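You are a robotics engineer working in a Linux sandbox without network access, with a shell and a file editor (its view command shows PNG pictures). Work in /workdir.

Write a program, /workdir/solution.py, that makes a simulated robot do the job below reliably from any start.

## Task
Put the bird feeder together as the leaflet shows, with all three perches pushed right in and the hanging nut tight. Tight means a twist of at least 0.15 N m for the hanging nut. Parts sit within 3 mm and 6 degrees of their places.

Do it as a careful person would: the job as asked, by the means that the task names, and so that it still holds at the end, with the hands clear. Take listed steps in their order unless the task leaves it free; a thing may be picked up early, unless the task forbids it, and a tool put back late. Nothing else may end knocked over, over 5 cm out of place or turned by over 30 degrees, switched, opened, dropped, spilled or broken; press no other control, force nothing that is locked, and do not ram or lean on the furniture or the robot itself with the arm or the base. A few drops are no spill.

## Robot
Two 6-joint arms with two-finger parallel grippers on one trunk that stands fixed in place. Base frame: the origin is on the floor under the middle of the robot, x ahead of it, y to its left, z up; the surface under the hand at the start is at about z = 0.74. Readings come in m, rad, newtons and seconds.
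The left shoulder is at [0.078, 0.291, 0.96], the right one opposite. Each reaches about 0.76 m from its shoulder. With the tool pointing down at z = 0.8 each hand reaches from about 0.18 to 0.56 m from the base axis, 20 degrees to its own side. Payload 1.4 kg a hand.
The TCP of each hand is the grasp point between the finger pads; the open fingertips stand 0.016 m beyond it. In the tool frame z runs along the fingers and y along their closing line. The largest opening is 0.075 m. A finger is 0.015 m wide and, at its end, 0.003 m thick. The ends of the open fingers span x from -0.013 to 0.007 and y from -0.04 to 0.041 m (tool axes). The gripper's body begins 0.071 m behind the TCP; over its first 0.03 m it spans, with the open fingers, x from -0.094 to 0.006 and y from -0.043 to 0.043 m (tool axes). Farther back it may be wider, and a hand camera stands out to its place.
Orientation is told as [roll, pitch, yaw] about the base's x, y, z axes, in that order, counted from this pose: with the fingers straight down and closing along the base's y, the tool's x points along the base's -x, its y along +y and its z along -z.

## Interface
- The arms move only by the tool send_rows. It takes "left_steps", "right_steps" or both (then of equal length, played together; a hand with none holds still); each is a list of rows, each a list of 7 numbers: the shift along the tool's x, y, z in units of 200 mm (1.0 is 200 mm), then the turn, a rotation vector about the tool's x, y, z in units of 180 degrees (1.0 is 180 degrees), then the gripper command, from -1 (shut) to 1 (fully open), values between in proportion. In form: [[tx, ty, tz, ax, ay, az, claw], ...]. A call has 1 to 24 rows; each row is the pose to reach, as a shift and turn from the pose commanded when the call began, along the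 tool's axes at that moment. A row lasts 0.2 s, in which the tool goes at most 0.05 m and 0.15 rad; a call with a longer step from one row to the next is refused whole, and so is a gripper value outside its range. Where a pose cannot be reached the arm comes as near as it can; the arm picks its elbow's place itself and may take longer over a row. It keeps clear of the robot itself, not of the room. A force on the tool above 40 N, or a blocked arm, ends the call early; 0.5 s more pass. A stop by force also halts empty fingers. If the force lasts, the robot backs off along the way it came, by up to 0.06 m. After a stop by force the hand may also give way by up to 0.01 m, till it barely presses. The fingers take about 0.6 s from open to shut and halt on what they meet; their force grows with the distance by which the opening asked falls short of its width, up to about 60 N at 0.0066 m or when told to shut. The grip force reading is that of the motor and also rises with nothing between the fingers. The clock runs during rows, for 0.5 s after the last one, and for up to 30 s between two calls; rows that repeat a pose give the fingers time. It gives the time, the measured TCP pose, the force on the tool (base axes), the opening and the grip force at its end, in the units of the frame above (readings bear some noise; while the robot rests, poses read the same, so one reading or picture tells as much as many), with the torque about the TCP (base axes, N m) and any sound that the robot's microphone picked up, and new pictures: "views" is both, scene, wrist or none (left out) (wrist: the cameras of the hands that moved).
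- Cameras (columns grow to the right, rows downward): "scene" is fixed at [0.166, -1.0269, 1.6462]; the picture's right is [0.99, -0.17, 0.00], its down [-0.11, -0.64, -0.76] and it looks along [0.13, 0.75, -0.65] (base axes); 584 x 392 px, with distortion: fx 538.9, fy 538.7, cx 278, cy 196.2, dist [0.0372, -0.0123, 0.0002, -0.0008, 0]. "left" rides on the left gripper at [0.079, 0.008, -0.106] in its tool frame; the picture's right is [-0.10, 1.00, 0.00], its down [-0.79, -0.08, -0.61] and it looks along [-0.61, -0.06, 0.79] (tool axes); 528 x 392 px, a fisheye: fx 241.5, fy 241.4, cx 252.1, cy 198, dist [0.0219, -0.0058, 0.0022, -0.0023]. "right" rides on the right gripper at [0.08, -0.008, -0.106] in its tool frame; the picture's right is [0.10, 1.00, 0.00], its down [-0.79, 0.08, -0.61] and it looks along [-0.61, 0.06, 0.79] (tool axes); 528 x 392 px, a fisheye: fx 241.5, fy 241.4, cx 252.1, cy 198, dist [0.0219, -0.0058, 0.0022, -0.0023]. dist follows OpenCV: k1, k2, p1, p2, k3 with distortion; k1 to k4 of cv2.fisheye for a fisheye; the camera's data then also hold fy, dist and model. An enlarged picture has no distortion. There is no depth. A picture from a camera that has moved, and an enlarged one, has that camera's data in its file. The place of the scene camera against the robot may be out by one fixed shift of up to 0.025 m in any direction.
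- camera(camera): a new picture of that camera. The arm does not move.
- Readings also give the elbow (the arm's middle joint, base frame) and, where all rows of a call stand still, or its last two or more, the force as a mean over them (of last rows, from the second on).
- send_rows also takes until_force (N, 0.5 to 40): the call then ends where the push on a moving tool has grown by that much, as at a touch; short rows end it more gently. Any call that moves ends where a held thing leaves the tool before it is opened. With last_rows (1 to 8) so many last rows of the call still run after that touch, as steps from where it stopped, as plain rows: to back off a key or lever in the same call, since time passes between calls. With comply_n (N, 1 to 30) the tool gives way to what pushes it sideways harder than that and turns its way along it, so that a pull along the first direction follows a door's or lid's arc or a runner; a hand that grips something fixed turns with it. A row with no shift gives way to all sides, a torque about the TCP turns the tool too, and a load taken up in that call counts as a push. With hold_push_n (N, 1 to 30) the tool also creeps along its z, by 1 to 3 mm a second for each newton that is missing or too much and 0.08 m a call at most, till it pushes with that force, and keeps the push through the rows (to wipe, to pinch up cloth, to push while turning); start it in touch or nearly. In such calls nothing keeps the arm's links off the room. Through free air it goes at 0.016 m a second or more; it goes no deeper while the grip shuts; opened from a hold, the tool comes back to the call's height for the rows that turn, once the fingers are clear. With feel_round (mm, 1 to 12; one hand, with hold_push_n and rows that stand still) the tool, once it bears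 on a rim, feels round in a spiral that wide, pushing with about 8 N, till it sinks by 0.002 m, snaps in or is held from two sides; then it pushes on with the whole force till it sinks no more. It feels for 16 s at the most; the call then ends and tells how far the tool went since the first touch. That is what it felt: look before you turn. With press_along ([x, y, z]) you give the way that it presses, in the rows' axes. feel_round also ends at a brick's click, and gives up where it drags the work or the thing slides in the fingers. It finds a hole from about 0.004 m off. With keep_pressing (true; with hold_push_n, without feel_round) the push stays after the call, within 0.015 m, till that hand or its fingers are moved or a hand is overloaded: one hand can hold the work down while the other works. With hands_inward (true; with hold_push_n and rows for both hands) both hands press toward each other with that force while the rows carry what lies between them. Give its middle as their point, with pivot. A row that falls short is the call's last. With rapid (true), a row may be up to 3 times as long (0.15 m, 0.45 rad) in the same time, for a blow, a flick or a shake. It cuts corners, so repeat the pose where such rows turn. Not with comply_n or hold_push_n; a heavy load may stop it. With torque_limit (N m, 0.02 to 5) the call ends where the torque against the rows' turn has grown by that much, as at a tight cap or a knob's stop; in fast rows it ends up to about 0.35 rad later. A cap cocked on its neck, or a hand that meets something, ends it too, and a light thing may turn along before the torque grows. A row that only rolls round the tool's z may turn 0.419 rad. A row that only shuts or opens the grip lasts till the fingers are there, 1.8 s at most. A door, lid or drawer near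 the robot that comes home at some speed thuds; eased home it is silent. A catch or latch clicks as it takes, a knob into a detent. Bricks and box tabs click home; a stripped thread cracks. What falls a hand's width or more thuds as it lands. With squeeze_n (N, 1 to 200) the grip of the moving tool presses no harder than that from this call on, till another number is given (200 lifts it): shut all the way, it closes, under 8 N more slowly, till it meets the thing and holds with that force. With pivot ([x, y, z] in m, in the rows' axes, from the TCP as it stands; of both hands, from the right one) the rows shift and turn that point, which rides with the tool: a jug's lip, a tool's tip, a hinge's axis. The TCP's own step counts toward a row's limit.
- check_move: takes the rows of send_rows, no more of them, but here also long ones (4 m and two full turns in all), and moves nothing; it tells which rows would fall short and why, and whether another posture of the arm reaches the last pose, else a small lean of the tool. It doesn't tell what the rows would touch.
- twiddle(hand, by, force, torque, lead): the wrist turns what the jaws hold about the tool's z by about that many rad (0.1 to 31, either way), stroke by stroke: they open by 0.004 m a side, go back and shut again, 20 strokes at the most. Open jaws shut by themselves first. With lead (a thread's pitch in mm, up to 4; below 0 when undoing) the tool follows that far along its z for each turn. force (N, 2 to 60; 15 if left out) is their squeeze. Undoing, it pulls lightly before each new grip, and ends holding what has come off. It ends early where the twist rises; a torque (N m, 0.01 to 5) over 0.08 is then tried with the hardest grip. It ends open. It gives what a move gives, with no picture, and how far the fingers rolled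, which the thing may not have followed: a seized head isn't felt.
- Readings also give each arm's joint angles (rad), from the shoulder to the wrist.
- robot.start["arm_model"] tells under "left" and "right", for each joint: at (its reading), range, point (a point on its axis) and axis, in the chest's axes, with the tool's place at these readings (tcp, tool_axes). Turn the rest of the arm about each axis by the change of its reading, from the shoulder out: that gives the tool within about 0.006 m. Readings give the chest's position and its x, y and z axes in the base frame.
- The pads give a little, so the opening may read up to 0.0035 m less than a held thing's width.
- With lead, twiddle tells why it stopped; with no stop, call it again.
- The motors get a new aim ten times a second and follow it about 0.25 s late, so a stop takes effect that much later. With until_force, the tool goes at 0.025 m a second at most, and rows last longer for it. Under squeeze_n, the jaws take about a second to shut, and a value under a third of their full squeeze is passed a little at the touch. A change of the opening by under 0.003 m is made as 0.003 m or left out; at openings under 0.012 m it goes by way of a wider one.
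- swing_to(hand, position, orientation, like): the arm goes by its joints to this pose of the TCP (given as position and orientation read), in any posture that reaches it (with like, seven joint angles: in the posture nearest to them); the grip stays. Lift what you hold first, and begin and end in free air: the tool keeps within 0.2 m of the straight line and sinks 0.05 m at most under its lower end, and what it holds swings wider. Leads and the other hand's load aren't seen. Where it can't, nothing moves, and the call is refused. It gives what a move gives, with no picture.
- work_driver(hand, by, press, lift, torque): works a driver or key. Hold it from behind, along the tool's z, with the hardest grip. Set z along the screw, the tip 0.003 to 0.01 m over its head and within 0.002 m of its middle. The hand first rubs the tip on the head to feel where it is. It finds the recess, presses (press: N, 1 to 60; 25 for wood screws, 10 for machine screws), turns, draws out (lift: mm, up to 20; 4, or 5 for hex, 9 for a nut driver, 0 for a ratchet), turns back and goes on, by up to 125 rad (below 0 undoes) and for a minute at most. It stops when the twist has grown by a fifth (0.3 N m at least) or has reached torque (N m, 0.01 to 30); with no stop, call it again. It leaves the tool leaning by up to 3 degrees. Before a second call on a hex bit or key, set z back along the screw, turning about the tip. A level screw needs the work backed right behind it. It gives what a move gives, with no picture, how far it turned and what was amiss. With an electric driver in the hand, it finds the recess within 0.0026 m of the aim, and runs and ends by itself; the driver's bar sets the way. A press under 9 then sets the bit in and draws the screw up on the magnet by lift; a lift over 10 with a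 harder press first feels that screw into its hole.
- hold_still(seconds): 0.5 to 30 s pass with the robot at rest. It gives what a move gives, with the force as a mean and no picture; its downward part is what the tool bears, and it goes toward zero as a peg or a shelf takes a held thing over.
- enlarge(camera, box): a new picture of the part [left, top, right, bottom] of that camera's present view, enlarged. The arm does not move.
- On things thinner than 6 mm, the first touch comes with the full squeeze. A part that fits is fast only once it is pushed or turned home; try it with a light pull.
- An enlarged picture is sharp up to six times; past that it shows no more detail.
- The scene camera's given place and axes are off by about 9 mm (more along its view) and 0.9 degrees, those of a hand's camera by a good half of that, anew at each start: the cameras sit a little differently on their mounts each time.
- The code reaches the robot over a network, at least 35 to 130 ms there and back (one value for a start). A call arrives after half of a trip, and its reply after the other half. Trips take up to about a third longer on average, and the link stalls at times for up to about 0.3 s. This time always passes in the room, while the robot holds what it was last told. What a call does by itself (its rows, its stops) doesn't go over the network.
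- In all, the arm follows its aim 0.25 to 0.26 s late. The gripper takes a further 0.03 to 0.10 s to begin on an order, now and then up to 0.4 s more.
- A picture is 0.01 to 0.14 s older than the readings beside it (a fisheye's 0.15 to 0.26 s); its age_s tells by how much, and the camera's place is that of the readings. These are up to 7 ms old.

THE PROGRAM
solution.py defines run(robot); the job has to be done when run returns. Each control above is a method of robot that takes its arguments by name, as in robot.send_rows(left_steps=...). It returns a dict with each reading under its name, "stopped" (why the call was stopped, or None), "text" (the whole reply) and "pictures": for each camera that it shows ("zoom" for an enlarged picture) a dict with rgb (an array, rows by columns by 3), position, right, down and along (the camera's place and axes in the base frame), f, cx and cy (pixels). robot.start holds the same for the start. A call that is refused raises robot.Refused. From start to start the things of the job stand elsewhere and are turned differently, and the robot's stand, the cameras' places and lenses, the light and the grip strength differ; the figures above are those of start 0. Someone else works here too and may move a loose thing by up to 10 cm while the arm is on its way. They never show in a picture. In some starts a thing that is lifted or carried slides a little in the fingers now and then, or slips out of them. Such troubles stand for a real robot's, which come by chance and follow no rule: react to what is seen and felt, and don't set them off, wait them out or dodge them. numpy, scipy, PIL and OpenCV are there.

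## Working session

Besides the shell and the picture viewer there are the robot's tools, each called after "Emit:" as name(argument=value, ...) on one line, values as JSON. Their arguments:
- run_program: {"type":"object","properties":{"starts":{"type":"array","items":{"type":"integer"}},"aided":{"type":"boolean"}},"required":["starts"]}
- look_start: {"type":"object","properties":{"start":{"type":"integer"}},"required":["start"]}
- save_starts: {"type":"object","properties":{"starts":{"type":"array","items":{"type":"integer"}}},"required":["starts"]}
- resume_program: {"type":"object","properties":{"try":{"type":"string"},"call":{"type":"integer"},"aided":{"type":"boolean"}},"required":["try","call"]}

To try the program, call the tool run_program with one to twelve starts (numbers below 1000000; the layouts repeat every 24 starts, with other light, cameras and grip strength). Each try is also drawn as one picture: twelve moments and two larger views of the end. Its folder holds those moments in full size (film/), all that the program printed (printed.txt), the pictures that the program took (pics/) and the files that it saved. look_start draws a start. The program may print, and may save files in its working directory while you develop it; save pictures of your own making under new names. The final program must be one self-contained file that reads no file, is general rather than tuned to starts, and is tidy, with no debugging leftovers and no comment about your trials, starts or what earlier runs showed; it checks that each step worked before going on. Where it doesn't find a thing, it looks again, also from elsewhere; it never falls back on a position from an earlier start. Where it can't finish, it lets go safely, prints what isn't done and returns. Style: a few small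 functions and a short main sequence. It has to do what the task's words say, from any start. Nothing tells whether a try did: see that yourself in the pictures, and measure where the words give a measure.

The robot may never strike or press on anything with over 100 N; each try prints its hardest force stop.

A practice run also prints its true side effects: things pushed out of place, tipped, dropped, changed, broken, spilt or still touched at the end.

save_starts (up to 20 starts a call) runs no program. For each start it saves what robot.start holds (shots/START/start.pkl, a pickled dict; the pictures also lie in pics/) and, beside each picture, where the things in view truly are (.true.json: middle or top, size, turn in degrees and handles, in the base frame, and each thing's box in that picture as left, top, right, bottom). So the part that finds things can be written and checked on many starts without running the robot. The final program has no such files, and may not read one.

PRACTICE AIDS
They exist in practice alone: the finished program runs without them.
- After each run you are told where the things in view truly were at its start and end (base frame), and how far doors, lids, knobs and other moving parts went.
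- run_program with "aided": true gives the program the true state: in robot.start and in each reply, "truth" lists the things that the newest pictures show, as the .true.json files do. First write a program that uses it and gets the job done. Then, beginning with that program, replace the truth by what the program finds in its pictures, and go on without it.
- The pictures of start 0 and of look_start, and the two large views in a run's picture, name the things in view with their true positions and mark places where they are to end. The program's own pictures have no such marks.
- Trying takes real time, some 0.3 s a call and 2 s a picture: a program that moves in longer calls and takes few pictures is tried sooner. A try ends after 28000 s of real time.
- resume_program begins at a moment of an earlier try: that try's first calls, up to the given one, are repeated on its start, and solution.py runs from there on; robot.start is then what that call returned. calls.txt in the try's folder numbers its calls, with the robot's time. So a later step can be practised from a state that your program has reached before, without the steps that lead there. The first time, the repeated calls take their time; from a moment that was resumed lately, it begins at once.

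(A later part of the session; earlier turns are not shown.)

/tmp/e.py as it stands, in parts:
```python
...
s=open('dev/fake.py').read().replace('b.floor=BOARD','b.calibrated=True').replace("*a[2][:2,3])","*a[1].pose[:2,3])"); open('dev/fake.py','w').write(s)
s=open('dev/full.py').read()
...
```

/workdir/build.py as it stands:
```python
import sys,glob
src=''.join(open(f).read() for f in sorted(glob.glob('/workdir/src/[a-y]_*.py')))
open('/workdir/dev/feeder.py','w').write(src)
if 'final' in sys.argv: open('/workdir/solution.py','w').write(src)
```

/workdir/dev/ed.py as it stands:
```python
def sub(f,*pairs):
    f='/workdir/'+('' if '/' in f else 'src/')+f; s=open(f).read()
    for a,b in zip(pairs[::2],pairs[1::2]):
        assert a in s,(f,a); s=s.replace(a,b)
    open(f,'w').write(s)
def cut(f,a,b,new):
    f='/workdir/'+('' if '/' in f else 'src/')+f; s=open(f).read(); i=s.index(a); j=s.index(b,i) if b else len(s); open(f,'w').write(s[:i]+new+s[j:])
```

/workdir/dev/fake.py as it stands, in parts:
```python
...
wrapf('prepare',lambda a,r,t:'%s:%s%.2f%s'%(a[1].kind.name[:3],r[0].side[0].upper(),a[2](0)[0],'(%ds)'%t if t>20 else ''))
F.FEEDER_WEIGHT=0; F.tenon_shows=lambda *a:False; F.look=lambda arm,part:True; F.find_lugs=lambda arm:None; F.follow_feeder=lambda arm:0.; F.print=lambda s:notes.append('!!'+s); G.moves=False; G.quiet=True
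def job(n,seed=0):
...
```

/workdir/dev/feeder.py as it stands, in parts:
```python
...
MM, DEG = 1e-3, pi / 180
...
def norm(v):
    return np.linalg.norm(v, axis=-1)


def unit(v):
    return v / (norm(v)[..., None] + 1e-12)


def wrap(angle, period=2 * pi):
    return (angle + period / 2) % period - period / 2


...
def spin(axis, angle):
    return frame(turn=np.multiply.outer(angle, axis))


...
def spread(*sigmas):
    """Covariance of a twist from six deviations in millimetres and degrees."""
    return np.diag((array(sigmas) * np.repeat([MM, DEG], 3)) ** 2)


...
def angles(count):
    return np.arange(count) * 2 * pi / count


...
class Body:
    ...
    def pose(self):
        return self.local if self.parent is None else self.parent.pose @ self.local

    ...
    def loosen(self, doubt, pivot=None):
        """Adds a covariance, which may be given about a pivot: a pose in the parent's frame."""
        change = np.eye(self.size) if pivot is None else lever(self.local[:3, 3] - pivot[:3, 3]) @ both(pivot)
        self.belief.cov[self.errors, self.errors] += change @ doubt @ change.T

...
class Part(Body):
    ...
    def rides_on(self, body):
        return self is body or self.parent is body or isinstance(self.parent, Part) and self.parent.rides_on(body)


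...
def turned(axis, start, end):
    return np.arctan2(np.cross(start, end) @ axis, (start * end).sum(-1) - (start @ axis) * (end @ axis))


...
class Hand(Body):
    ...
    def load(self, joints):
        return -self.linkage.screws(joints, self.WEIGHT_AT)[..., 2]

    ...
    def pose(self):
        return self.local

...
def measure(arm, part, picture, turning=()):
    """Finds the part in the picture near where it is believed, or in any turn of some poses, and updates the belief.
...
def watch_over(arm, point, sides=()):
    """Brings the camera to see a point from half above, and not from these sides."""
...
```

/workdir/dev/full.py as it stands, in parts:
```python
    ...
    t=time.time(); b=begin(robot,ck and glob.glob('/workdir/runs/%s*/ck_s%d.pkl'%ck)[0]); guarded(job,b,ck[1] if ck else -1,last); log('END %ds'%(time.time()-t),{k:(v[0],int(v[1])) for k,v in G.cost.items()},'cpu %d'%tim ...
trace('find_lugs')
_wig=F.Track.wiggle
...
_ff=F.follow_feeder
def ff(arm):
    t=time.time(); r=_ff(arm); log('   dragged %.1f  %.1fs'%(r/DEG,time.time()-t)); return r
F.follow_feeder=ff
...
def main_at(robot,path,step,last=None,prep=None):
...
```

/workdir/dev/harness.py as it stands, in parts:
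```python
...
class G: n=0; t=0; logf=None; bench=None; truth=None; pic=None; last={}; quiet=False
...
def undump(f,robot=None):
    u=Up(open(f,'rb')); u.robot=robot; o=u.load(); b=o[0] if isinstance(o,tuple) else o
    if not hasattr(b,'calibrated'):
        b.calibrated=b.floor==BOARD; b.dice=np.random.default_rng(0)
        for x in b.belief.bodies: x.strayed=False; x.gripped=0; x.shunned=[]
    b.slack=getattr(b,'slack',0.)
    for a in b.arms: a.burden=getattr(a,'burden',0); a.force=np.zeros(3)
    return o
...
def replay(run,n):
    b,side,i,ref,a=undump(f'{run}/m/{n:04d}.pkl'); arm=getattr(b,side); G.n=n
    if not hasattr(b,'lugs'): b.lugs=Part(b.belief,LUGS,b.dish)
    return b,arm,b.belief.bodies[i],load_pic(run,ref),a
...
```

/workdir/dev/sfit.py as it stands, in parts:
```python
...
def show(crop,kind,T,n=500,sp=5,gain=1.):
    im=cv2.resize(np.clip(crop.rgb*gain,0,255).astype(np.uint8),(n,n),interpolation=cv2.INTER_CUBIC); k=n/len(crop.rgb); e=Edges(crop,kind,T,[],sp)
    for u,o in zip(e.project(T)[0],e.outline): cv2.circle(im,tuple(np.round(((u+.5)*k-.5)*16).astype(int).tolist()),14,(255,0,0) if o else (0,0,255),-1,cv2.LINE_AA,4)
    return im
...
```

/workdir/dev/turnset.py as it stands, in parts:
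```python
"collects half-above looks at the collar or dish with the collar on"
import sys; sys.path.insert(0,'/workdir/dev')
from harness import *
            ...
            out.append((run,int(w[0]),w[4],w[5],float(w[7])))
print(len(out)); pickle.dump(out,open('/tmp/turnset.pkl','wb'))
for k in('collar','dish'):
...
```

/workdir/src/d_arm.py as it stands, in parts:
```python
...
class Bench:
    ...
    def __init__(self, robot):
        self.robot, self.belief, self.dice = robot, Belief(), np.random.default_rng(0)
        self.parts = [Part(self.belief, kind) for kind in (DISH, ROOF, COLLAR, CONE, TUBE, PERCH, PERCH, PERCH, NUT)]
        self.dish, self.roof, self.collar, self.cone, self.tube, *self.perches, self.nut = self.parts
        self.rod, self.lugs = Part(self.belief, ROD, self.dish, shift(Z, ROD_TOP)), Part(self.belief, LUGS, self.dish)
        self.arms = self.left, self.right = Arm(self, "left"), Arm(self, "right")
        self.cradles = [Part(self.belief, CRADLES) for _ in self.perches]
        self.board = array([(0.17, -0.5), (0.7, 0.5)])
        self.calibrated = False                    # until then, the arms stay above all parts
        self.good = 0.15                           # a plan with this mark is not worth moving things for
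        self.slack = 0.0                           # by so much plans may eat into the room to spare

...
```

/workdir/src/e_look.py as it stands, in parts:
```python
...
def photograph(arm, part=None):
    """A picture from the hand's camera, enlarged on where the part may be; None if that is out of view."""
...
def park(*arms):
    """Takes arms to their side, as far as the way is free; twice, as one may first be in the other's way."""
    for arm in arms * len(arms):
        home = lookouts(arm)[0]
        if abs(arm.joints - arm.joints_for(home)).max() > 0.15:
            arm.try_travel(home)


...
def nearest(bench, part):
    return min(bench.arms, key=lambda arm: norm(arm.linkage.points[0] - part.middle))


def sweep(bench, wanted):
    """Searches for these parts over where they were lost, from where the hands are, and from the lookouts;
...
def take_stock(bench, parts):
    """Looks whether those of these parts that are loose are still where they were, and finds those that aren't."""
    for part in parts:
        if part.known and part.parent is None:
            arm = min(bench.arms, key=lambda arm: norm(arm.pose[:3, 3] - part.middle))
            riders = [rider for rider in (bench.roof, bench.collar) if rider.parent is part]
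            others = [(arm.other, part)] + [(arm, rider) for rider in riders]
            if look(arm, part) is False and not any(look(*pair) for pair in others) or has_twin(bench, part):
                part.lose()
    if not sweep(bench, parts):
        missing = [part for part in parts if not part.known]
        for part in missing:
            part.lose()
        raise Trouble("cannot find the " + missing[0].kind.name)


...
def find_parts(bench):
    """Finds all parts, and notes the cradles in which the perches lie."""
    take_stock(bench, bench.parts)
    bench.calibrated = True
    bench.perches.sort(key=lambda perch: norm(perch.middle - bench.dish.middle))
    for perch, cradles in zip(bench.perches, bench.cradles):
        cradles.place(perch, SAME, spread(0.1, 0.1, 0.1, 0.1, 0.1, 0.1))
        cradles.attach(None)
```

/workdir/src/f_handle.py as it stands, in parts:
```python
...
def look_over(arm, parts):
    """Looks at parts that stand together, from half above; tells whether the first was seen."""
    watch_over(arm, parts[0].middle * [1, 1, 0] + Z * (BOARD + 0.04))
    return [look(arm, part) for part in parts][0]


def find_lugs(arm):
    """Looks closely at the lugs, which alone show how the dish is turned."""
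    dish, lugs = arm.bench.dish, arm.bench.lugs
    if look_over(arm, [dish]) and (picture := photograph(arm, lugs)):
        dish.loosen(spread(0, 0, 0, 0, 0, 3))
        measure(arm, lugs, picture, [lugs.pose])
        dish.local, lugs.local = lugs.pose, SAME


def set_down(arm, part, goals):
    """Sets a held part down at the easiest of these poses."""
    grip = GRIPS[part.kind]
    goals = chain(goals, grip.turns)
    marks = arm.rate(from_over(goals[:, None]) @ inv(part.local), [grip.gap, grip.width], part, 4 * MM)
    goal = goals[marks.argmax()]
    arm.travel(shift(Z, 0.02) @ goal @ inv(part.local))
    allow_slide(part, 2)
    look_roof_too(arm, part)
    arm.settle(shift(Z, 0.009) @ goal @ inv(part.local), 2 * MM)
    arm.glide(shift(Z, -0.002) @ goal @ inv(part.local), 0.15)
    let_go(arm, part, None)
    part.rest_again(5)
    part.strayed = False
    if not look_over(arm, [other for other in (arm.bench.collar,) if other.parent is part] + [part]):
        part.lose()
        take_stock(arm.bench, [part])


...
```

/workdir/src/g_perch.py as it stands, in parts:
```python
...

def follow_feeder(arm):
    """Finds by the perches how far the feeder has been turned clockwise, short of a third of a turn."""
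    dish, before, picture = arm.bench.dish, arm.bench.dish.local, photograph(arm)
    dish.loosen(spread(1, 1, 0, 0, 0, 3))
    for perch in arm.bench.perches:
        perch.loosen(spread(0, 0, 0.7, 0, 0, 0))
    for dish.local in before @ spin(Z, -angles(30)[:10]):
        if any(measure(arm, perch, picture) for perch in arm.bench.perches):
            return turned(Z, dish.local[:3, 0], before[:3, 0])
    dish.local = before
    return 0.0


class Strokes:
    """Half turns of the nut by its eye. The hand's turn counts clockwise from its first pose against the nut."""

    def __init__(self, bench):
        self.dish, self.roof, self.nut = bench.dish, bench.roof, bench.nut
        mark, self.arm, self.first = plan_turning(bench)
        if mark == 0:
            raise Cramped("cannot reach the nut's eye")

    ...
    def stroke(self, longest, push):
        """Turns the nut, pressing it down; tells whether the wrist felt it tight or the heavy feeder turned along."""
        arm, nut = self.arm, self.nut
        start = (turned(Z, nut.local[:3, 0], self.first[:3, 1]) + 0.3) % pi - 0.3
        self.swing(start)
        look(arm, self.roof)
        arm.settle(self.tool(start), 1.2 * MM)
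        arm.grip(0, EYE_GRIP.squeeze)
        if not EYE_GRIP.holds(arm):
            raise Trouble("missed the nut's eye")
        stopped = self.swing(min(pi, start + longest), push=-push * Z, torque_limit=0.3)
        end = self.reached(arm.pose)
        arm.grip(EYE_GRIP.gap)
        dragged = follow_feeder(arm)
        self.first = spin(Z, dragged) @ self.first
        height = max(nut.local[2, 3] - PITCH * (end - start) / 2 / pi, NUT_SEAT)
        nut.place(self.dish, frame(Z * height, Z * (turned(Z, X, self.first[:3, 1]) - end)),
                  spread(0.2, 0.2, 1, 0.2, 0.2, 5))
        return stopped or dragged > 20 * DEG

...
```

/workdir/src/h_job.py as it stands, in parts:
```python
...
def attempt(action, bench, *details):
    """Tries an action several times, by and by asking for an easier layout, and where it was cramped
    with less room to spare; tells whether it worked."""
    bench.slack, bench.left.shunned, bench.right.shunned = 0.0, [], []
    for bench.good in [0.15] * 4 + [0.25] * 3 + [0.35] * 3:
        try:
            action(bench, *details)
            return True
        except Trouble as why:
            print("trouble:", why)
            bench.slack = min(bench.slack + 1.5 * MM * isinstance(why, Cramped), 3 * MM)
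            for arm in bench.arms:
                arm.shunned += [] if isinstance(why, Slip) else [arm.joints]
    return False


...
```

```bash
cd /workdir; cat > dev/turntest.py <<'E'
import sys; sys.path.insert(0,'/workdir/dev')
from harness import *
G.quiet=True
S=pickle.load(open('/tmp/turnset.pkl','rb')); dice=np.random.default_rng(1); k=int(sys.argv[1]); res=[]
for run,n,kind,ok,agree in [s for s in S if s[2]=='collar'][k::2]:
    try:
        b,arm,part,pic,a=replay(run,n); F.measure(arm,part,pic)
    except Exception as e: continue
    if b.tube.rides_on(b.dish): continue
    np_=sum(p.rides_on(b.dish) for p in b.perches)
    if np_>1: continue
    true=b.collar.pose; err=dice.uniform(-60,60)*DEG
    b.dish.local=b.dish.local@spin(Z,err); b.dish.loosen(spread(1,1,0,0,0,3))
    for p in b.perches: p.known=False
    seen=F.measure(arm,b.collar,pic,[b.collar.pose])
    e=wrap(turned(Z,true[:3,0],b.collar.pose[:3,0]),2*pi/3)/DEG
    print(run[-12:],n,'perches',np_,'was %.2f'%agree,'err %.0f'%(err/DEG),'->',seen,'%.1f'%e,G.line,flush=True)
E
(timeout 400 python3 dev/turntest.py 0 > /tmp/a.txt 2>&1 &); timeout 400 python3 dev/turntest.py 1 > /tmp/b.txt 2>&1; sleep 3; cat /tmp/a.txt /tmp/b.txt | cut -c1-140 | head -90
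```

```text
093_start146 286 perches 1 was 0.82 err 1 -> True 0.0 L collar ok agree 0.85 chi 2.0 size 148 vs 0.84
094_start146 253 perches 1 was 0.80 err 54 -> True -0.0 L collar ok agree 0.79 chi 2.1 size 147 vs 0.51
094_start167 343 perches 1 was 0.88 err -43 -> False -42.7 L collar NO agree 0.87 chi 38.5 size 168 vs 0.87
094_start170 285 perches 1 was 0.78 err 54 -> True -0.2 R collar ok agree 0.72 chi 10.2 size 153 vs 0.72
095_start156 310 perches 1 was 0.86 err -23 -> True -0.0 L collar ok agree 0.85 chi 0.1 size 176 vs 0.55
095_start157 410 perches 1 was 0.78 err -9 -> True 0.0 L collar ok agree 0.75 chi 0.8 size 165 vs 0.58
095_start160 238 perches 1 was 0.77 err 39 -> True 0.1 L collar ok agree 0.75 chi 1.6 size 144 vs 0.55
097_start201 288 perches 1 was 0.79 err -11 -> True -0.3 L collar ok agree 0.81 chi 22.6 size 139 vs 0.81
097_start206 358 perches 1 was 0.74 err 6 -> True -0.0 L collar ok agree 0.71 chi 2.1 size 160 vs 0.71
097_start208 250 perches 1 was 0.81 err -57 -> True 0.0 R collar ok agree 0.82 chi 4.1 size 153 vs 0.81
098_start214 289 perches 1 was 0.81 err 30 -> True -0.0 L collar ok agree 0.81 chi 0.9 size 161 vs 0.51
098_start215 361 perches 1 was 0.85 err 5 -> True 0.1 L collar ok agree 0.83 chi 3.5 size 159 vs 0.83
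098_start218 250 perches 1 was 0.79 err -20 -> True -0.1 L collar ok agree 0.77 chi 0.2 size 137 vs 0.52
102_start271 275 perches 1 was 0.77 err 35 -> True 0.0 L collar ok agree 0.75 chi 1.3 size 169 vs 0.53
091_start167 338 perches 1 was 0.85 err 1 -> True -0.0 L collar ok agree 0.85 chi 1.2 size 168 vs 0.85
091_start170 247 perches 1 was 0.81 err 54 -> True -0.1 R collar ok agree 0.77 chi 2.8 size 151 vs 0.75
093_start158 367 perches 1 was 0.85 err -43 -> True -0.0 L collar ok agree 0.83 chi 0.5 size 155 vs 0.57
093_start167 361 perches 1 was 0.82 err 54 -> True -0.0 R collar ok agree 0.74 chi 0.2 size 172 vs 0.59
093_start170 412 perches 1 was 0.70 err -23 -> True 0.1 L collar ok agree 0.69 chi 2.3 size 142 vs 0.49
095_start154 250 perches 1 was 0.90 err -9 -> True 0.0 L collar ok agree 0.90 chi 1.4 size 149 vs 0.63
095_start161 267 perches 1 was 0.73 err 39 -> True -0.0 L collar ok agree 0.71 chi 6.6 size 151 vs 0.46
097_start205 310 perches 1 was 0.79 err -11 -> True 0.0 L collar ok agree 0.77 chi 0.6 size 165 vs 0.55
098_start222 256 perches 1 was 0.79 err 6 -> True 0.1 L collar ok agree 0.80 chi 4.5 size 152 vs 0.80
103_start208 311 perches 1 was 0.74 err -57 -> True 0.1 L collar ok agree 0.72 chi 0.8 size 163 vs 0.71
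103_start216 242 perches 1 was 0.86 err 30 -> True 0.0 L collar ok agree 0.84 chi 0.7 size 159 vs 0.60
103_start223 267 perches 0 was 0.84 err 5 -> True 0.0 L collar ok agree 0.83 chi 2.9 size 162 vs 0.83
```

```bash
cd /workdir; python3 - <<'E'
import sys; sys.path.insert(0,'dev')
from ed import *
cut('g_perch.py','def follow_feeder(arm):','class Strokes:','')
sub('g_perch.py','dragged = follow_feeder(arm)','dragged = follow_feeder(arm, -angles(30)[:10])','        find_lugs(arm)\n','        find_turn(arm)\n')
cut('f_handle.py','def find_lugs(arm):','def set_down(','''def follow_feeder(arm, turns):
    """Finds by the perches in it which of these turns the feeder has about made; gives how far that is clockwise."""
    dish, before, picture = arm.bench.dish, arm.bench.dish.local, photograph(arm)
    perches = [perch for perch in arm.bench.perches if perch.rides_on(dish)]
    dish.loosen(spread(1, 1, 0, 0, 0, 3))
    for perch in perches:
        perch.loosen(spread(0, 0, 0.7, 0, 0, 0))
    doubt, enough = arm.belief.cov, any if len(perches) == 3 else all
    for pose in before @ spin(Z, turns):
        dish.local, arm.belief.cov = pose, doubt
        if enough(measure(arm, perch, picture) for perch in perches):
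            return turned(Z, dish.local[:3, 0], before[:3, 0])
    dish.local = before
    return 0.0


def find_turn(arm):
    """Looks closely at what shows how the round dish is turned: its lugs or the collar on them, and the perches."""
    bench, dish = arm.bench, arm.bench.dish
    mark = bench.collar if bench.collar.parent is dish else bench.lugs
    if look_over(arm, [dish]) and (picture := photograph(arm, mark)):
        seat = mark.local
        dish.loosen(spread(0, 0, 0, 0, 0, 4 if mark is bench.collar else 3))
        measure(arm, mark, picture, [mark.pose])
        turn = spin(Z, turned(Z, seat[:3, 0], mark.local[:3, 0]))
        dish.local, mark.local = dish.local @ turn, inv(turn) @ mark.local
    if any(perch.rides_on(dish) for perch in bench.perches):
        follow_feeder(arm, sorted(wrap(angles(30)), key=abs))


''')
sub('f_handle.py','4 if mark is bench.collar else 3','3')
sub('e_look.py','''    if not sweep(bench, parts):
        missing''','''    bench.upset |= not bench.dish.known
    if not sweep(bench, parts):
        missing''')
sub('d_arm.py','''        self.good = 0.15 ''','''        self.upset = False                         # the feeder may have been turned unseen
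        self.good = 0.15 ''')
sub('h_job.py','''    take_stock(bench, bench.parts)
    for fallen''','''    take_stock(bench, bench.parts)
    if bench.upset and bench.collar.parent is bench.dish:
        find_turn(nearest(bench, bench.dish))
        park(*bench.arms)
    bench.upset = False
    for fallen''',
'''            bench.slack = min(bench.slack + 1.5 * MM * isinstance(why, Cramped), 3 * MM)
''','''            bench.upset, bench.slack = True, min(bench.slack + 1.5 * MM * isinstance(why, Cramped), 3 * MM)
''')
E
sed -i "s/trace('find_lugs')/trace('find_turn')/; s/^def ff(arm):/def ff(arm,*a):/; s/r=_ff(arm);/r=_ff(arm,*a);/" dev/full.py; sed -i "s/F.find_lugs=lambda arm:None; F.follow_feeder=lambda arm:0./F.find_turn=lambda arm:None; F.follow_feeder=lambda *a:0./" dev/fake.py; sed -i "s/    b.slack=getattr(b,'slack',0.)/    b.slack=getattr(b,'slack',0.); b.upset=getattr(b,'upset',False)/" dev/harness.py
python3 build.py; python3 dev/lint.py; grep -n "def main_at" -A10 dev/full.py
cat > dev/turntest2.py <<'E'
import sys; sys.path.insert(0,'/workdir/dev')
from harness import *
G.quiet=True
S=pickle.load(open('/tmp/turnset.pkl','rb')); k=int(sys.argv[1]); dice=np.random.default_rng(k); t0=time.time()
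F.look_over=lambda *a:True
S=[s for s in S if s[2]=='dish'][::-1][k::2]
for run,n,kind,ok,agree in S:
    try:
        b,arm,part,pic,a=replay(run,n); F.measure(arm,part,pic)
        if b.collar.parent is not b.dish: continue
        cpic=replay(run,n-1)[3]
    except Exception as e: continue
    F.photograph=lambda arm,part=None: cpic if part else pic
    np_=sum(p.rides_on(b.dish) for p in b.perches)
    true=b.collar.pose; err=dice.uniform(-150,150)*DEG*dice.choice([0.03,.4,1,1]); t=time.time()
    b.dish.local=b.dish.local@spin(Z,err)
    F.find_turn(arm)
    e=wrap(turned(Z,true[:3,0],b.collar.pose[:3,0]),2*pi/(3 if np_ in(0,3) else 1))/DEG
    print(run[-12:],n,'perches',np_,'tube',b.tube.rides_on(b.dish),'roof',b.roof.rides_on(b.dish),'err %.0f'%(err/DEG),'-> %.1f'%e,'shift %.1f'%(1e3*norm((true-b.collar.pose)[:3,3])),'%.0fs'%(time.time()-t),'BAD'*int(abs(e)>1.5),flush=True)
E
(timeout 200 python3 dev/turntest2.py 0 > /tmp/a.txt 2>&1 &); timeout 200 python3 dev/turntest2.py 1 > /tmp/b.txt 2>&1; sleep 2; cat /tmp/a.txt /tmp/b.txt | wc -l; cat /tmp/a.txt /tmp/b.txt | cut -c1-140 | head -70; grep -h BAD /tmp/a.txt /tmp/b.txt
```

```text
once ['run']
big measure 32
undefined set() 2226 lines
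223:def main_at(robot,path,step,last=None,prep=None):
224-    "resumes from a saved measurement"
225-    os.makedirs('m',exist_ok=True); G.logf=open('log.txt','w'); spy=Spy(robot); G.truth=robot.start.get('truth')
226-    b=G.bench=undump(path,spy)[0]; G.n=int(path[-8:-4]); G.reply=robot.start
227-    for a in b.arms:
228-        q=a.joints; a.read(tool_pose(robot.start,a.side)); a.gap=robot.start[a.side+'_finger_gap']
229-        if abs(q-a.joints).max()>.01: a.aim=a.joints
230-    if prep: prep(b)
231-    guarded(job,b,step,last); log('END')
96
103_start223 411 perches 2 tube False roof False err 41 -> 0.8 shift 1.0 2s 
103_start223 268 perches 0 tube False roof False err -55 -> 0.1 shift 0.5 2s 
103_start216 315 perches 2 tube False roof False err -4 -> 0.2 shift 0.5 3s 
103_start215 337 perches 2 tube False roof False err 124 -> 1.3 shift 0.3 5s 
103_start208 312 perches 1 tube False roof False err 32 -> -0.4 shift 0.2 2s 
103_start205 391 perches 2 tube False roof False err 13 -> 0.1 shift 0.6 2s 
102_start295 428 perches 2 tube False roof False err 52 -> -0.1 shift 0.1 2s 
102_start271 276 perches 1 tube False roof False err -149 -> -0.6 shift 1.0 5s 
102_start247 380 perches 2 tube False roof False err 107 -> 0.3 shift 0.2 5s 
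098_start222 491 perches 3 tube True roof True err 2 -> -0.1 shift 0.8 2s 
098_start222 257 perches 1 tube False roof False err -3 -> 0.2 shift 0.3 2s 
098_start221 472 perches 3 tube True roof False err 12 -> 0.2 shift 0.3 3s 
098_start219 584 perches 3 tube True roof True err -24 -> -0.3 shift 1.0 3s 
098_start218 474 perches 3 tube True roof True err -57 -> -0.9 shift 0.8 2s 
098_start218 251 perches 1 tube False roof False err -3 -> -0.0 shift 0.6 3s 
098_start217 323 perches 2 tube False roof False err 44 -> 0.2 shift 1.2 3s 
098_start216 509 perches 3 tube True roof False err 35 -> 0.3 shift 0.2 3s 
098_start215 619 perches 3 tube True roof True err 60 -> 0.9 shift 0.6 3s 
098_start215 429 perches 2 tube False roof False err 58 -> 0.3 shift 0.2 4s 
098_start214 532 perches 3 tube True roof True err 45 -> -1.8 shift 0.6 2s BAD
098_start214 290 perches 1 tube False roof False err 57 -> 120.1 shift 0.7 6s BAD
098_start213 517 perches 3 tube True roof True err -44 -> -1.3 shift 1.4 4s 
098_start213 332 perches 2 tube False roof False err 66 -> 0.0 shift 0.4 5s 
098_start212 294 perches 2 tube False roof False err -57 -> -0.3 shift 0.3 2s 
098_start211 423 perches 3 tube True roof False err -4 -> 0.3 shift 0.2 3s 
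097_start209 319 perches 2 tube False roof False err 130 -> 0.7 shift 0.2 5s 
097_start206 516 perches 3 tube True roof False err -43 -> 0.1 shift 0.2 3s 
097_start205 385 perches 2 tube False roof False err -53 -> -0.1 shift 0.8 2s 
097_start204 506 perches 3 tube True roof False err 28 -> -0.4 shift 0.9 2s 
097_start201 482 perches 3 tube True roof False err -13 -> 0.5 shift 0.2 3s 
097_start201 289 perches 1 tube False roof False err 47 -> -0.0 shift 0.4 6s 
097_start198 433 perches 3 tube True roof False err 1 -> -0.3 shift 0.1 2s 
097_start195 386 perches 2 tube False roof False err -50 -> 0.1 shift 0.4 2s 
095_start167 474 perches 3 tube True roof False err 86 -> 1.0 shift 0.9 2s 
095_start161 268 perches 1 tube False roof False err -78 -> -0.1 shift 0.6 5s 
095_start160 314 perches 2 tube False roof False err -132 -> -120.1 shift 0.3 7s BAD
095_start157 481 perches 2 tube False roof False err -49 -> -0.4 shift 0.2 2s 
095_start156 311 perches 1 tube False roof False err -0 -> -0.6 shift 0.2 3s 
095_start154 320 perches 2 tube False roof False err 89 -> 0.1 shift 0.5 5s 
095_start152 438 perches 3 tube True roof False err -4 -> 0.6 shift 0.5 2s 
095_start151 457 perches 3 tube True roof False err -29 -> -0.5 shift 0.3 2s 
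095_start144 479 perches 3 tube True roof False err -4 -> 0.6 shift 0.2 2s 
094_start182 439 perches 2 tube False roof False err 24 -> 0.1 shift 0.3 2s 
094_start170 379 perches 2 tube False roof False err 21 -> 0.2 shift 1.1 2s 
094_start167 448 perches 2 tube False roof False err -90 -> -0.3 shift 0.4 5s 
094_start146 356 perches 2 tube False roof False err -40 -> -0.5 shift 0.8 2s 
093_start191 415 perches 2 tube False roof False err -118 -> -0.0 shift 0.5 5s 
093_start182 546 perches 2 tube False roof False err 128 -> 1.3 shift 0.7 6s 
103_start223 340 perches 1 tube False roof False err 4 -> 0.1 shift 0.3 2s 
103_start216 243 perches 1 tube False roof False err -107 -> -1.0 shift 1.1 4s 
103_start207 340 perches 2 tube False roof False err 4 -> -0.3 shift 0.1 2s 
102_start271 342 perches 2 tube False roof False err -9 -> 0.4 shift 1.1 2s 
102_start223 361 perches 2 tube False roof False err 39 -> 0.4 shift 0.6 2s 
098_start222 325 perches 2 tube False roof False err 6 -> 0.0 shift 0.8 3s 
098_start221 542 perches 3 tube True roof True err -142 -> -1.4 shift 0.3 2s 
098_start221 354 perches 2 tube False roof False err 11 -> 0.2 shift 0.9 2s 
098_start220 442 perches 3 tube True roof True err -20 -> -0.3 shift 0.6 3s 
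098_start219 427 perches 2 tube False roof False err -59 -> 0.3 shift 1.1 5s 
098_start218 326 perches 2 tube False roof False err -14 -> -0.1 shift 0.4 2s 
098_start217 483 perches 3 tube True roof True err -1 -> 0.0 shift 0.0 3s 
098_start216 573 perches 3 tube True roof True err -89 -> 1.1 shift 1.4 3s 
098_start216 369 perches 2 tube False roof False err 30 -> -0.0 shift 0.2 7s 
098_start215 546 perches 3 tube True roof False err -26 -> 1.1 shift 0.4 2s 
098_start215 362 perches 1 tube False roof False err 58 -> 0.2 shift 0.2 2s 
098_start214 582 perches 3 tube True roof True err 4 -> -0.9 shift 1.4 3s 
098_start214 363 perches 2 tube False roof False err 12 -> -0.7 shift 0.3 3s 
098_start213 444 perches 3 tube True roof False err -67 -> 1.3 shift 0.2 3s 
098_start212 446 perches 3 tube True roof True err 4 -> -1.2 shift 0.5 3s 
098_start211 500 perches 3 tube True roof True err 2 -> 0.4 shift 0.1 3s 
097_start210 303 perches 2 tube False roof False err 1 -> 0.3 shift 0.4 3s 
098_start214 532 perches 3 tube True roof True err 45 -> -1.8 shift 0.6 2s BAD
098_start214 290 perches 1 tube False roof False err 57 -> 120.1 shift 0.7 6s BAD
095_start160 314 perches 2 tube False roof False err -132 -> -120.1 shift 0.3 7s BAD
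097_start201 366 perches 2 tube False roof False err 106 -> 120.2 shift 0.6 6s BAD
094_start170 286 perches 1 tube False roof False err 139 -> 1.7 shift 1.2 5s BAD
```

```bash
cd /workdir; python3 - <<'E'
import sys; sys.path.insert(0,'dev')
from ed import *
sub('f_handle.py','''    """Finds by the perches in it which of these turns the feeder has about made; gives how far that is clockwise."""
''','''    """Finds by the perches in it which of these turns the feeder has about made.
    Gives how far that is clockwise, or None if the perches don't show."""
''','''    dish.local = before
    return 0.0
''','''    dish.local = before
    return None
''','''    bench, dish = arm.bench, arm.bench.dish
    mark = bench.collar if''','''    bench, dish, sides = arm.bench, arm.bench.dish, []
    mark = bench.collar if''','''    if any(perch.rides_on(dish) for perch in bench.perches):
        follow_feeder(arm, sorted(wrap(angles(30)), key=abs))
''','''    for _ in range(3 * any(perch.rides_on(dish) for perch in bench.perches)):
        if follow_feeder(arm, sorted(wrap(angles(30)), key=abs)) is not None:
            break
        sides.append(unit(arm.camera.pose[:3, 3] - mark.middle))
        watch_over(arm, mark.middle, sides)
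''')
sub('g_perch.py','dragged = follow_feeder(arm, -angles(30)[:10])','dragged = follow_feeder(arm, -angles(30)[:10]) or 0.0')
E
sed -i "s/log('   dragged %.1f  %.1fs'%(r\/DEG,time.time()-t))/log('   dragged %s  %.1fs'%(r and round(r\/DEG,1),time.time()-t))/" dev/full.py; grep -n "dragged" dev/full.py; python3 build.py; python3 dev/lint.py
cat > solution.py <<'E'
import sys; sys.path.insert(0,'/workdir/dev')
import full
from full import *
def run(robot):
    def prep(b): b.upset=True
    full.main_at(robot,'/workdir/runs/103_start208/m/0383.pkl',4,5,prep)
E
sed -n 378,386p runs/103_start208/calls.txt
```

```text
121:    t=time.time(); r=_ff(arm,*a); log('   dragged %s  %.1fs'%(r and round(r/DEG,1),time.time()-t)); return r
once ['run']
big measure 32
undefined set() 2230 lines
378 703.2 s send_rows
379 704.8 s send_rows
380 704.8 s enlarge
381 708.4 s send_rows
382 711.6 s send_rows
383 711.7 s enlarge
384 712.0 s enlarge
385 712.3 s enlarge
386 712.6 s enlarge
```

Emit:
resume_program(try="103_start208", call=383, aided=true)

```text
start 208: the program ran to its end; ended at 789 s after 56 calls; force stops 0; side effects: none; picture: runs/104_start208/film.png
truly, at the start (base frame, m): feeder dish middle [0.252, 0.068, 0.84], turned -42.0 degrees; seed cone middle [0.244, 0.321, 0.762], turned 158.0 degrees; port collar middle [0.449, 0.221, 0.778], turned 99.0 degrees; perch middle [0.263, -0.094, 0.763], turned -90.0 degrees; perch middle [0.263, -0.154, 0.763], turned -90.0 degrees; perch middle [0.262, -0.214, 0.763], turned -90.0 degrees; seed tube middle [0.381, 0.42, 0.791], turned -155.0 degrees; feeder roof middle [0.447, -0.11, 0.765], turned 99.0 degrees; hanging nut middle [0.294, -0.253, 0.758], turned -88.0 degrees; bird feeder parts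 board middle [0.333, 0.076, 0.751], turned -90.0 degrees; bird feeder leaflet middle [0.645, 0.135, 0.873], turned -96.0 degrees
truly, at the end (base frame, m): feeder dish middle [0.373, 0.174, 0.84], turned -92.0 degrees; port collar middle [0.377, 0.167, 0.792], turned 28.0 degrees; perch middle [0.409, 0.232, 0.785], turned 146.0 degrees; perch middle [0.305, 0.177, 0.785], turned -88.0 degrees; perch middle [0.405, 0.116, 0.785], turned 25.0 degrees; seed tube middle [0.381, 0.42, 0.791], turned -155.0 degrees; feeder roof middle [0.447, -0.11, 0.765], turned 99.0 degrees; hanging nut middle [0.294, -0.252, 0.758], turned -88.0 degrees; sponge middle [0.485, -0.605, 0.896]; bird feeder parts board middle [0.333, 0.076, 0.751], turned -90.0 degrees; coffee bean beaker middle [0.34, -0.7, 0.92], turned 90.0 degrees; bird feeder leaflet middle [0.645, 0.135, 0.873], turned -96.0 degrees
```

```bash
cd /workdir; cp keep/v3.py solution.py; grep -v "ERR rel" runs/104_start208/log.txt | grep -v "None \['stops so far" | cut -c1-150 | head -70
```

```text
 383    0.0 MARK s4 call 383
 384    0.0 see R roof ok agree 0.66 chi 9.7 size 157 [ 0.3  1.7 -1.   0.2  0.1  0.1] 0.3s
 385    0.0 see L tube ok agree 0.89 chi 4.3 size 80 [-1.1  2.4 -0.5  0.3  0.2  0.1] 0.2s
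 386    0.0 see R perch ok agree 0.94 chi 2.0 size 111 [ 0.2  0.4 -0.2  0.  -0.   0. ] 0.1s
 387    0.0 see R nut ok agree 0.84 chi 1.9 size 81 [ 0.2  0.4 -0.5 -0.3 -0.   0.2] 0.3s
 387    0.0 > sweep ['dish']
 388    0.0 > try_place left dish [0.36 0.22]
 389    0.0 see L dish ok agree 0.82 chi 7.7 size 174 vs 0.82 [  8.4 -48.7  -0.4   0.    0.   -2.5] 1.5s
 389    0.0 > find_turn 
 391  717.1 see L dish ok agree 0.79 chi 3.9 size 200 [-1.7  0.7 -1.   0.1  0.3  0.1] 0.4s
 392  717.1 see L collar ok agree 0.74 chi 6.3 size 188 vs 0.58 [ 0.2 -1.1 -0.9  0.1  0.1  0.9] 2.0s
 393  717.1 see L perch ok agree 1.00 chi 0.1 size 31 [-0.  -0.4  0.1 -0.   0.  -0.2] 0.1s
 393  717.1 see L perch ok agree 0.94 chi 0.4 size 36 [-0.3  0.4  0.1 -0.  -0.3 -0.9] 0.1s
 393  717.1    dragged 0.7  2.1s
 394  721.7 > make_room perch
 394  721.7 > plan perch right 0.16 0s
 394  721.7 > grasp right perch
 397  726.2 see R perch ok agree 0.97 chi 13.1 size 200 vs 0.97 [ 0.2  2.9 -1.4  0.4  1.   0.7] 0.3s
 399  728.1 see R perch ok agree 0.97 chi 2.2 size 200 [ 0.2 -0.6 -0.4 -0.1  0.2  0. ] 0.2s
 401  731.9    grip r 0.0104 [0.5, -0.3, -0.1]
 403  734.3 see R perch ok agree 0.95 chi 0.1 size 194 [ 0.4  0.  -0.2  0.   0.1 -0.1] 0.1s
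 406  742.2 see R collar ok agree 0.78 chi 2.2 size 194 [-0.2 -0.5 -1.2 -0.3  0.2  0.6] 0.5s
 407  742.2 see R dish ok agree 0.86 chi 2.8 size 200 [-0.2  0.2  0.2  0.1  0.2 -0. ] 0.3s
 409  748.2 > enter 
 413  751.1 see R perch ok agree 0.97 chi 0.1 size 200 [-0.1 -0.3  0.2 -0.1 -0.1 -0.1] 0.2s
 414  751.1 see R collar NO agree 0.00 chi 0.2 size 200 [-0.1  0.4  0.4  0.1 -0.   0. ] 0.2s
 415  751.1 see R dish NO agree 0.00 chi 0.0 size 200 [0. 0. 0. 0. 0. 0.] 0.2s
 416  753.8 > watch_across 
 419  760.7 see L collar ok agree 0.82 chi 0.5 size 84 [ 0.4 -0.9 -1.4 -0.  -0.1  0. ] 0.4s
 420  760.7 see L dish ok agree 0.87 chi 1.6 size 200 [-0.   0.1  0.5  0.2  0.2 -0.1] 0.3s
 421  760.7 see L perch ok agree 0.92 chi 3.3 size 176 [ 1.6 -0.7  0.6 -0.1 -0.3 -0.6] 0.2s
 422  762.8    sink from [-0.4  0.7 52.1  0.2 -0.6  0.2] doubt 0.83
 423  763.8    sink want 46.1 [-0.   1.1 45.5  0.1  0.1  0.2] [-0.8, -2.2, 0.3]
 424  764.8    sink want 40.1 [-0.   1.4 34.5  0.   0.7  0.3] [-1.6, -2.5, 0.6]
 425  764.8 see R perch ok agree 0.98 chi 0.1 size 200 [ 0.1 -0.  -0.2 -0.2 -0.1 -0.1] 0.2s
 426  764.8 !! tenon False n 32 median 1.26 [0.78 1.44]
 428  767.4 > let_go 
 430  770.6 > confirm 
 433  778.0 see R collar ok agree 0.71 chi 7.5 size 170 [ 3.3  0.4 -0.8 -0.2  0.2 -1.8] 0.5s
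 434  778.0 see R perch ok agree 0.94 chi 1.8 size 186 [-0.  -0.1  0.5  3.1  1.7 -0.2] 0.2s
 434  778.0    seat perch [-0.7 -0.1  0.1]
 434  778.0    perch out 0.1
 435  778.0    truth [('dish', 0.0, 0, 0), ('cone', 1.0, 13, 0), ('coll', 8.1, 13, 0), ('perc', 68.3, 27, 94), ('perc', 68.1, 25, 94), ('perc', 66.2, 
 439  788.4    truth [('dish', 0.0, 0, 0), ('cone', 1.0, 13, 0), ('coll', 8.1, 13, 0), ('perc', 68.3, 27, 94), ('perc', 68.1, 25, 94), ('perc', 66.2, 
 439  788.4 MARK end call 439
 439  788.4 END
```

```bash
cd /workdir; python3 build.py final; python3 dev/lint.py; cp solution.py keep/v4.py; rm -rf keep/src_v4; cp -r src keep/src_v4; diff keep/v3.py solution.py; awk 'length>120' solution.py | head; (STEPS=12 timeout 250 python3 dev/fake.py 15 2>&1 | cut -c1-300)
```

```text
once ['run']
big measure 32
undefined set() 2230 lines
1074a1075
>         self.upset = False                         # the feeder may have been turned unseen
1235c1236
<         spots[(outside > 0.05) | (GRID[..., 1] * arm.outward < -0.01 - kind.radius)] = 0
---
>         spots[(outside > 0.05 * (kind is not PERCH)) | (GRID[..., 1] * arm.outward < -0.01 - kind.radius)] = 0
1258c1259
<     part.strayed |= seen and len(poses) > 1 and bench.outside(part.middle) > -0.012
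---
>     part.strayed |= seen and kind is not DISH and bench.outside(part.middle) > -0.012
1286c1287
<         last_seen, start = (part.parent, part.local), arm.joints
---
>         last_seen, start = (part.parent, part.local, part.strayed), arm.joints
1292c1293
<             part.parent, part.local = last_seen
---
>             part.parent, part.local, part.strayed = last_seen
1401a1403
>     bench.upset |= not bench.dish.known
1519,1520c1521,1523
<                 np.vstack([tip_grips(49.5, (-10, 0), 0, inv(LYING)),
<                            tip_grips(49.5, (-10, 0, 12, 24), pi, inv(LYING))]) @ shift(Z, -0.004)),
---
>                 [*tip_grips(49.5, (-10, 0), 0, inv(LYING)) @ shift(Z, -0.004),
>                  *tip_grips(49.5, (-10, 0, 12, 24), pi, inv(LYING)) @ shift(Z, -0.004),
>                  *tip_grips(44, (-12, 0, 12), pi, inv(LYING))]),
1690,1693c1693,1715
< def find_lugs(arm):
<     """Looks closely at the lugs, which alone show how the dish is turned."""
<     dish, lugs = arm.bench.dish, arm.bench.lugs
<     if look_over(arm, [dish]) and (picture := photograph(arm, lugs)):
---
> def follow_feeder(arm, turns):
>     """Finds by the perches in it which of these turns the feeder has about made.
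>     Gives how far that is clockwise, or None if the perches don't show."""
>     dish, before, picture = arm.bench.dish, arm.bench.dish.local, photograph(arm)
>     perches = [perch for perch in arm.bench.perches if perch.rides_on(dish)]
>     dish.loosen(spread(1, 1, 0, 0, 0, 3))
>     for perch in perches:
>         perch.loosen(spread(0, 0, 0.7, 0, 0, 0))
>     doubt, enough = arm.belief.cov, any if len(perches) == 3 else all
>     for pose in before @ spin(Z, turns):
>         dish.local, arm.belief.cov = pose, doubt
>         if enough(measure(arm, perch, picture) for perch in perches):
>             return turned(Z, dish.local[:3, 0], before[:3, 0])
>     dish.local = before
>     return None
> 
> 
> def find_turn(arm):
>     """Looks closely at what shows how the round dish is turned: its lugs or the collar on them, and the perches."""
>     bench, dish, sides = arm.bench, arm.bench.dish, []
>     mark = bench.collar if bench.collar.parent is dish else bench.lugs
>     if look_over(arm, [dish]) and (picture := photograph(arm, mark)):
>         seat = mark.local
1695,1696c1717,1724
<         measure(arm, lugs, picture, [lugs.pose])
<         dish.local, lugs.local = lugs.pose, SAME
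---
>         measure(arm, mark, picture, [mark.pose])
>         turn = spin(Z, turned(Z, seat[:3, 0], mark.local[:3, 0]))
>         dish.local, mark.local = dish.local @ turn, inv(turn) @ mark.local
>     for _ in range(3 * any(perch.rides_on(dish) for perch in bench.perches)):
>         if follow_feeder(arm, sorted(wrap(angles(30)), key=abs)) is not None:
>             break
>         sides.append(unit(arm.camera.pose[:3, 3] - mark.middle))
>         watch_over(arm, mark.middle, sides)
1816a1845,1846
>     if mark == 0 and not look_over(nearest(bench, part), [part]):
>         part.lose()
2016c2046
<         find_lugs(arm)
---
>         find_turn(arm)
2052,2064d2081
< def follow_feeder(arm):
<     """Finds by the perches how far the feeder has been turned clockwise, short of a third of a turn."""
<     dish, before, picture = arm.bench.dish, arm.bench.dish.local, photograph(arm)
<     dish.loosen(spread(1, 1, 0, 0, 0, 3))
<     for perch in arm.bench.perches:
<         perch.loosen(spread(0, 0, 0.7, 0, 0, 0))
<     for dish.local in before @ spin(Z, -angles(30)[:10]):
<         if any(measure(arm, perch, picture) for perch in arm.bench.perches):
<             return turned(Z, dish.local[:3, 0], before[:3, 0])
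<     dish.local = before
<     return 0.0
< 
< 
2106c2123
<         dragged = follow_feeder(arm)
---
>         dragged = follow_feeder(arm, -angles(30)[:10]) or 0.0
2169a2187,2190
>     if bench.upset and bench.collar.parent is bench.dish:
>         find_turn(nearest(bench, bench.dish))
>         park(*bench.arms)
>     bench.upset = False
2186c2207
<             bench.slack = min(bench.slack + 1.5 * MM * isinstance(why, Cramped), 3 * MM)
---
>             bench.upset, bench.slack = True, min(bench.slack + 1.5 * MM * isinstance(why, Cramped), 3 * MM)
15 con:L0.41 col:L0.22 per:L0.20 per:R0.19 per:R0.18 tub:L1.00 roo:R0.75 [nut>0.39,-0.19] nut:R0.41 turn:0.73 | 316 calls 25s
```

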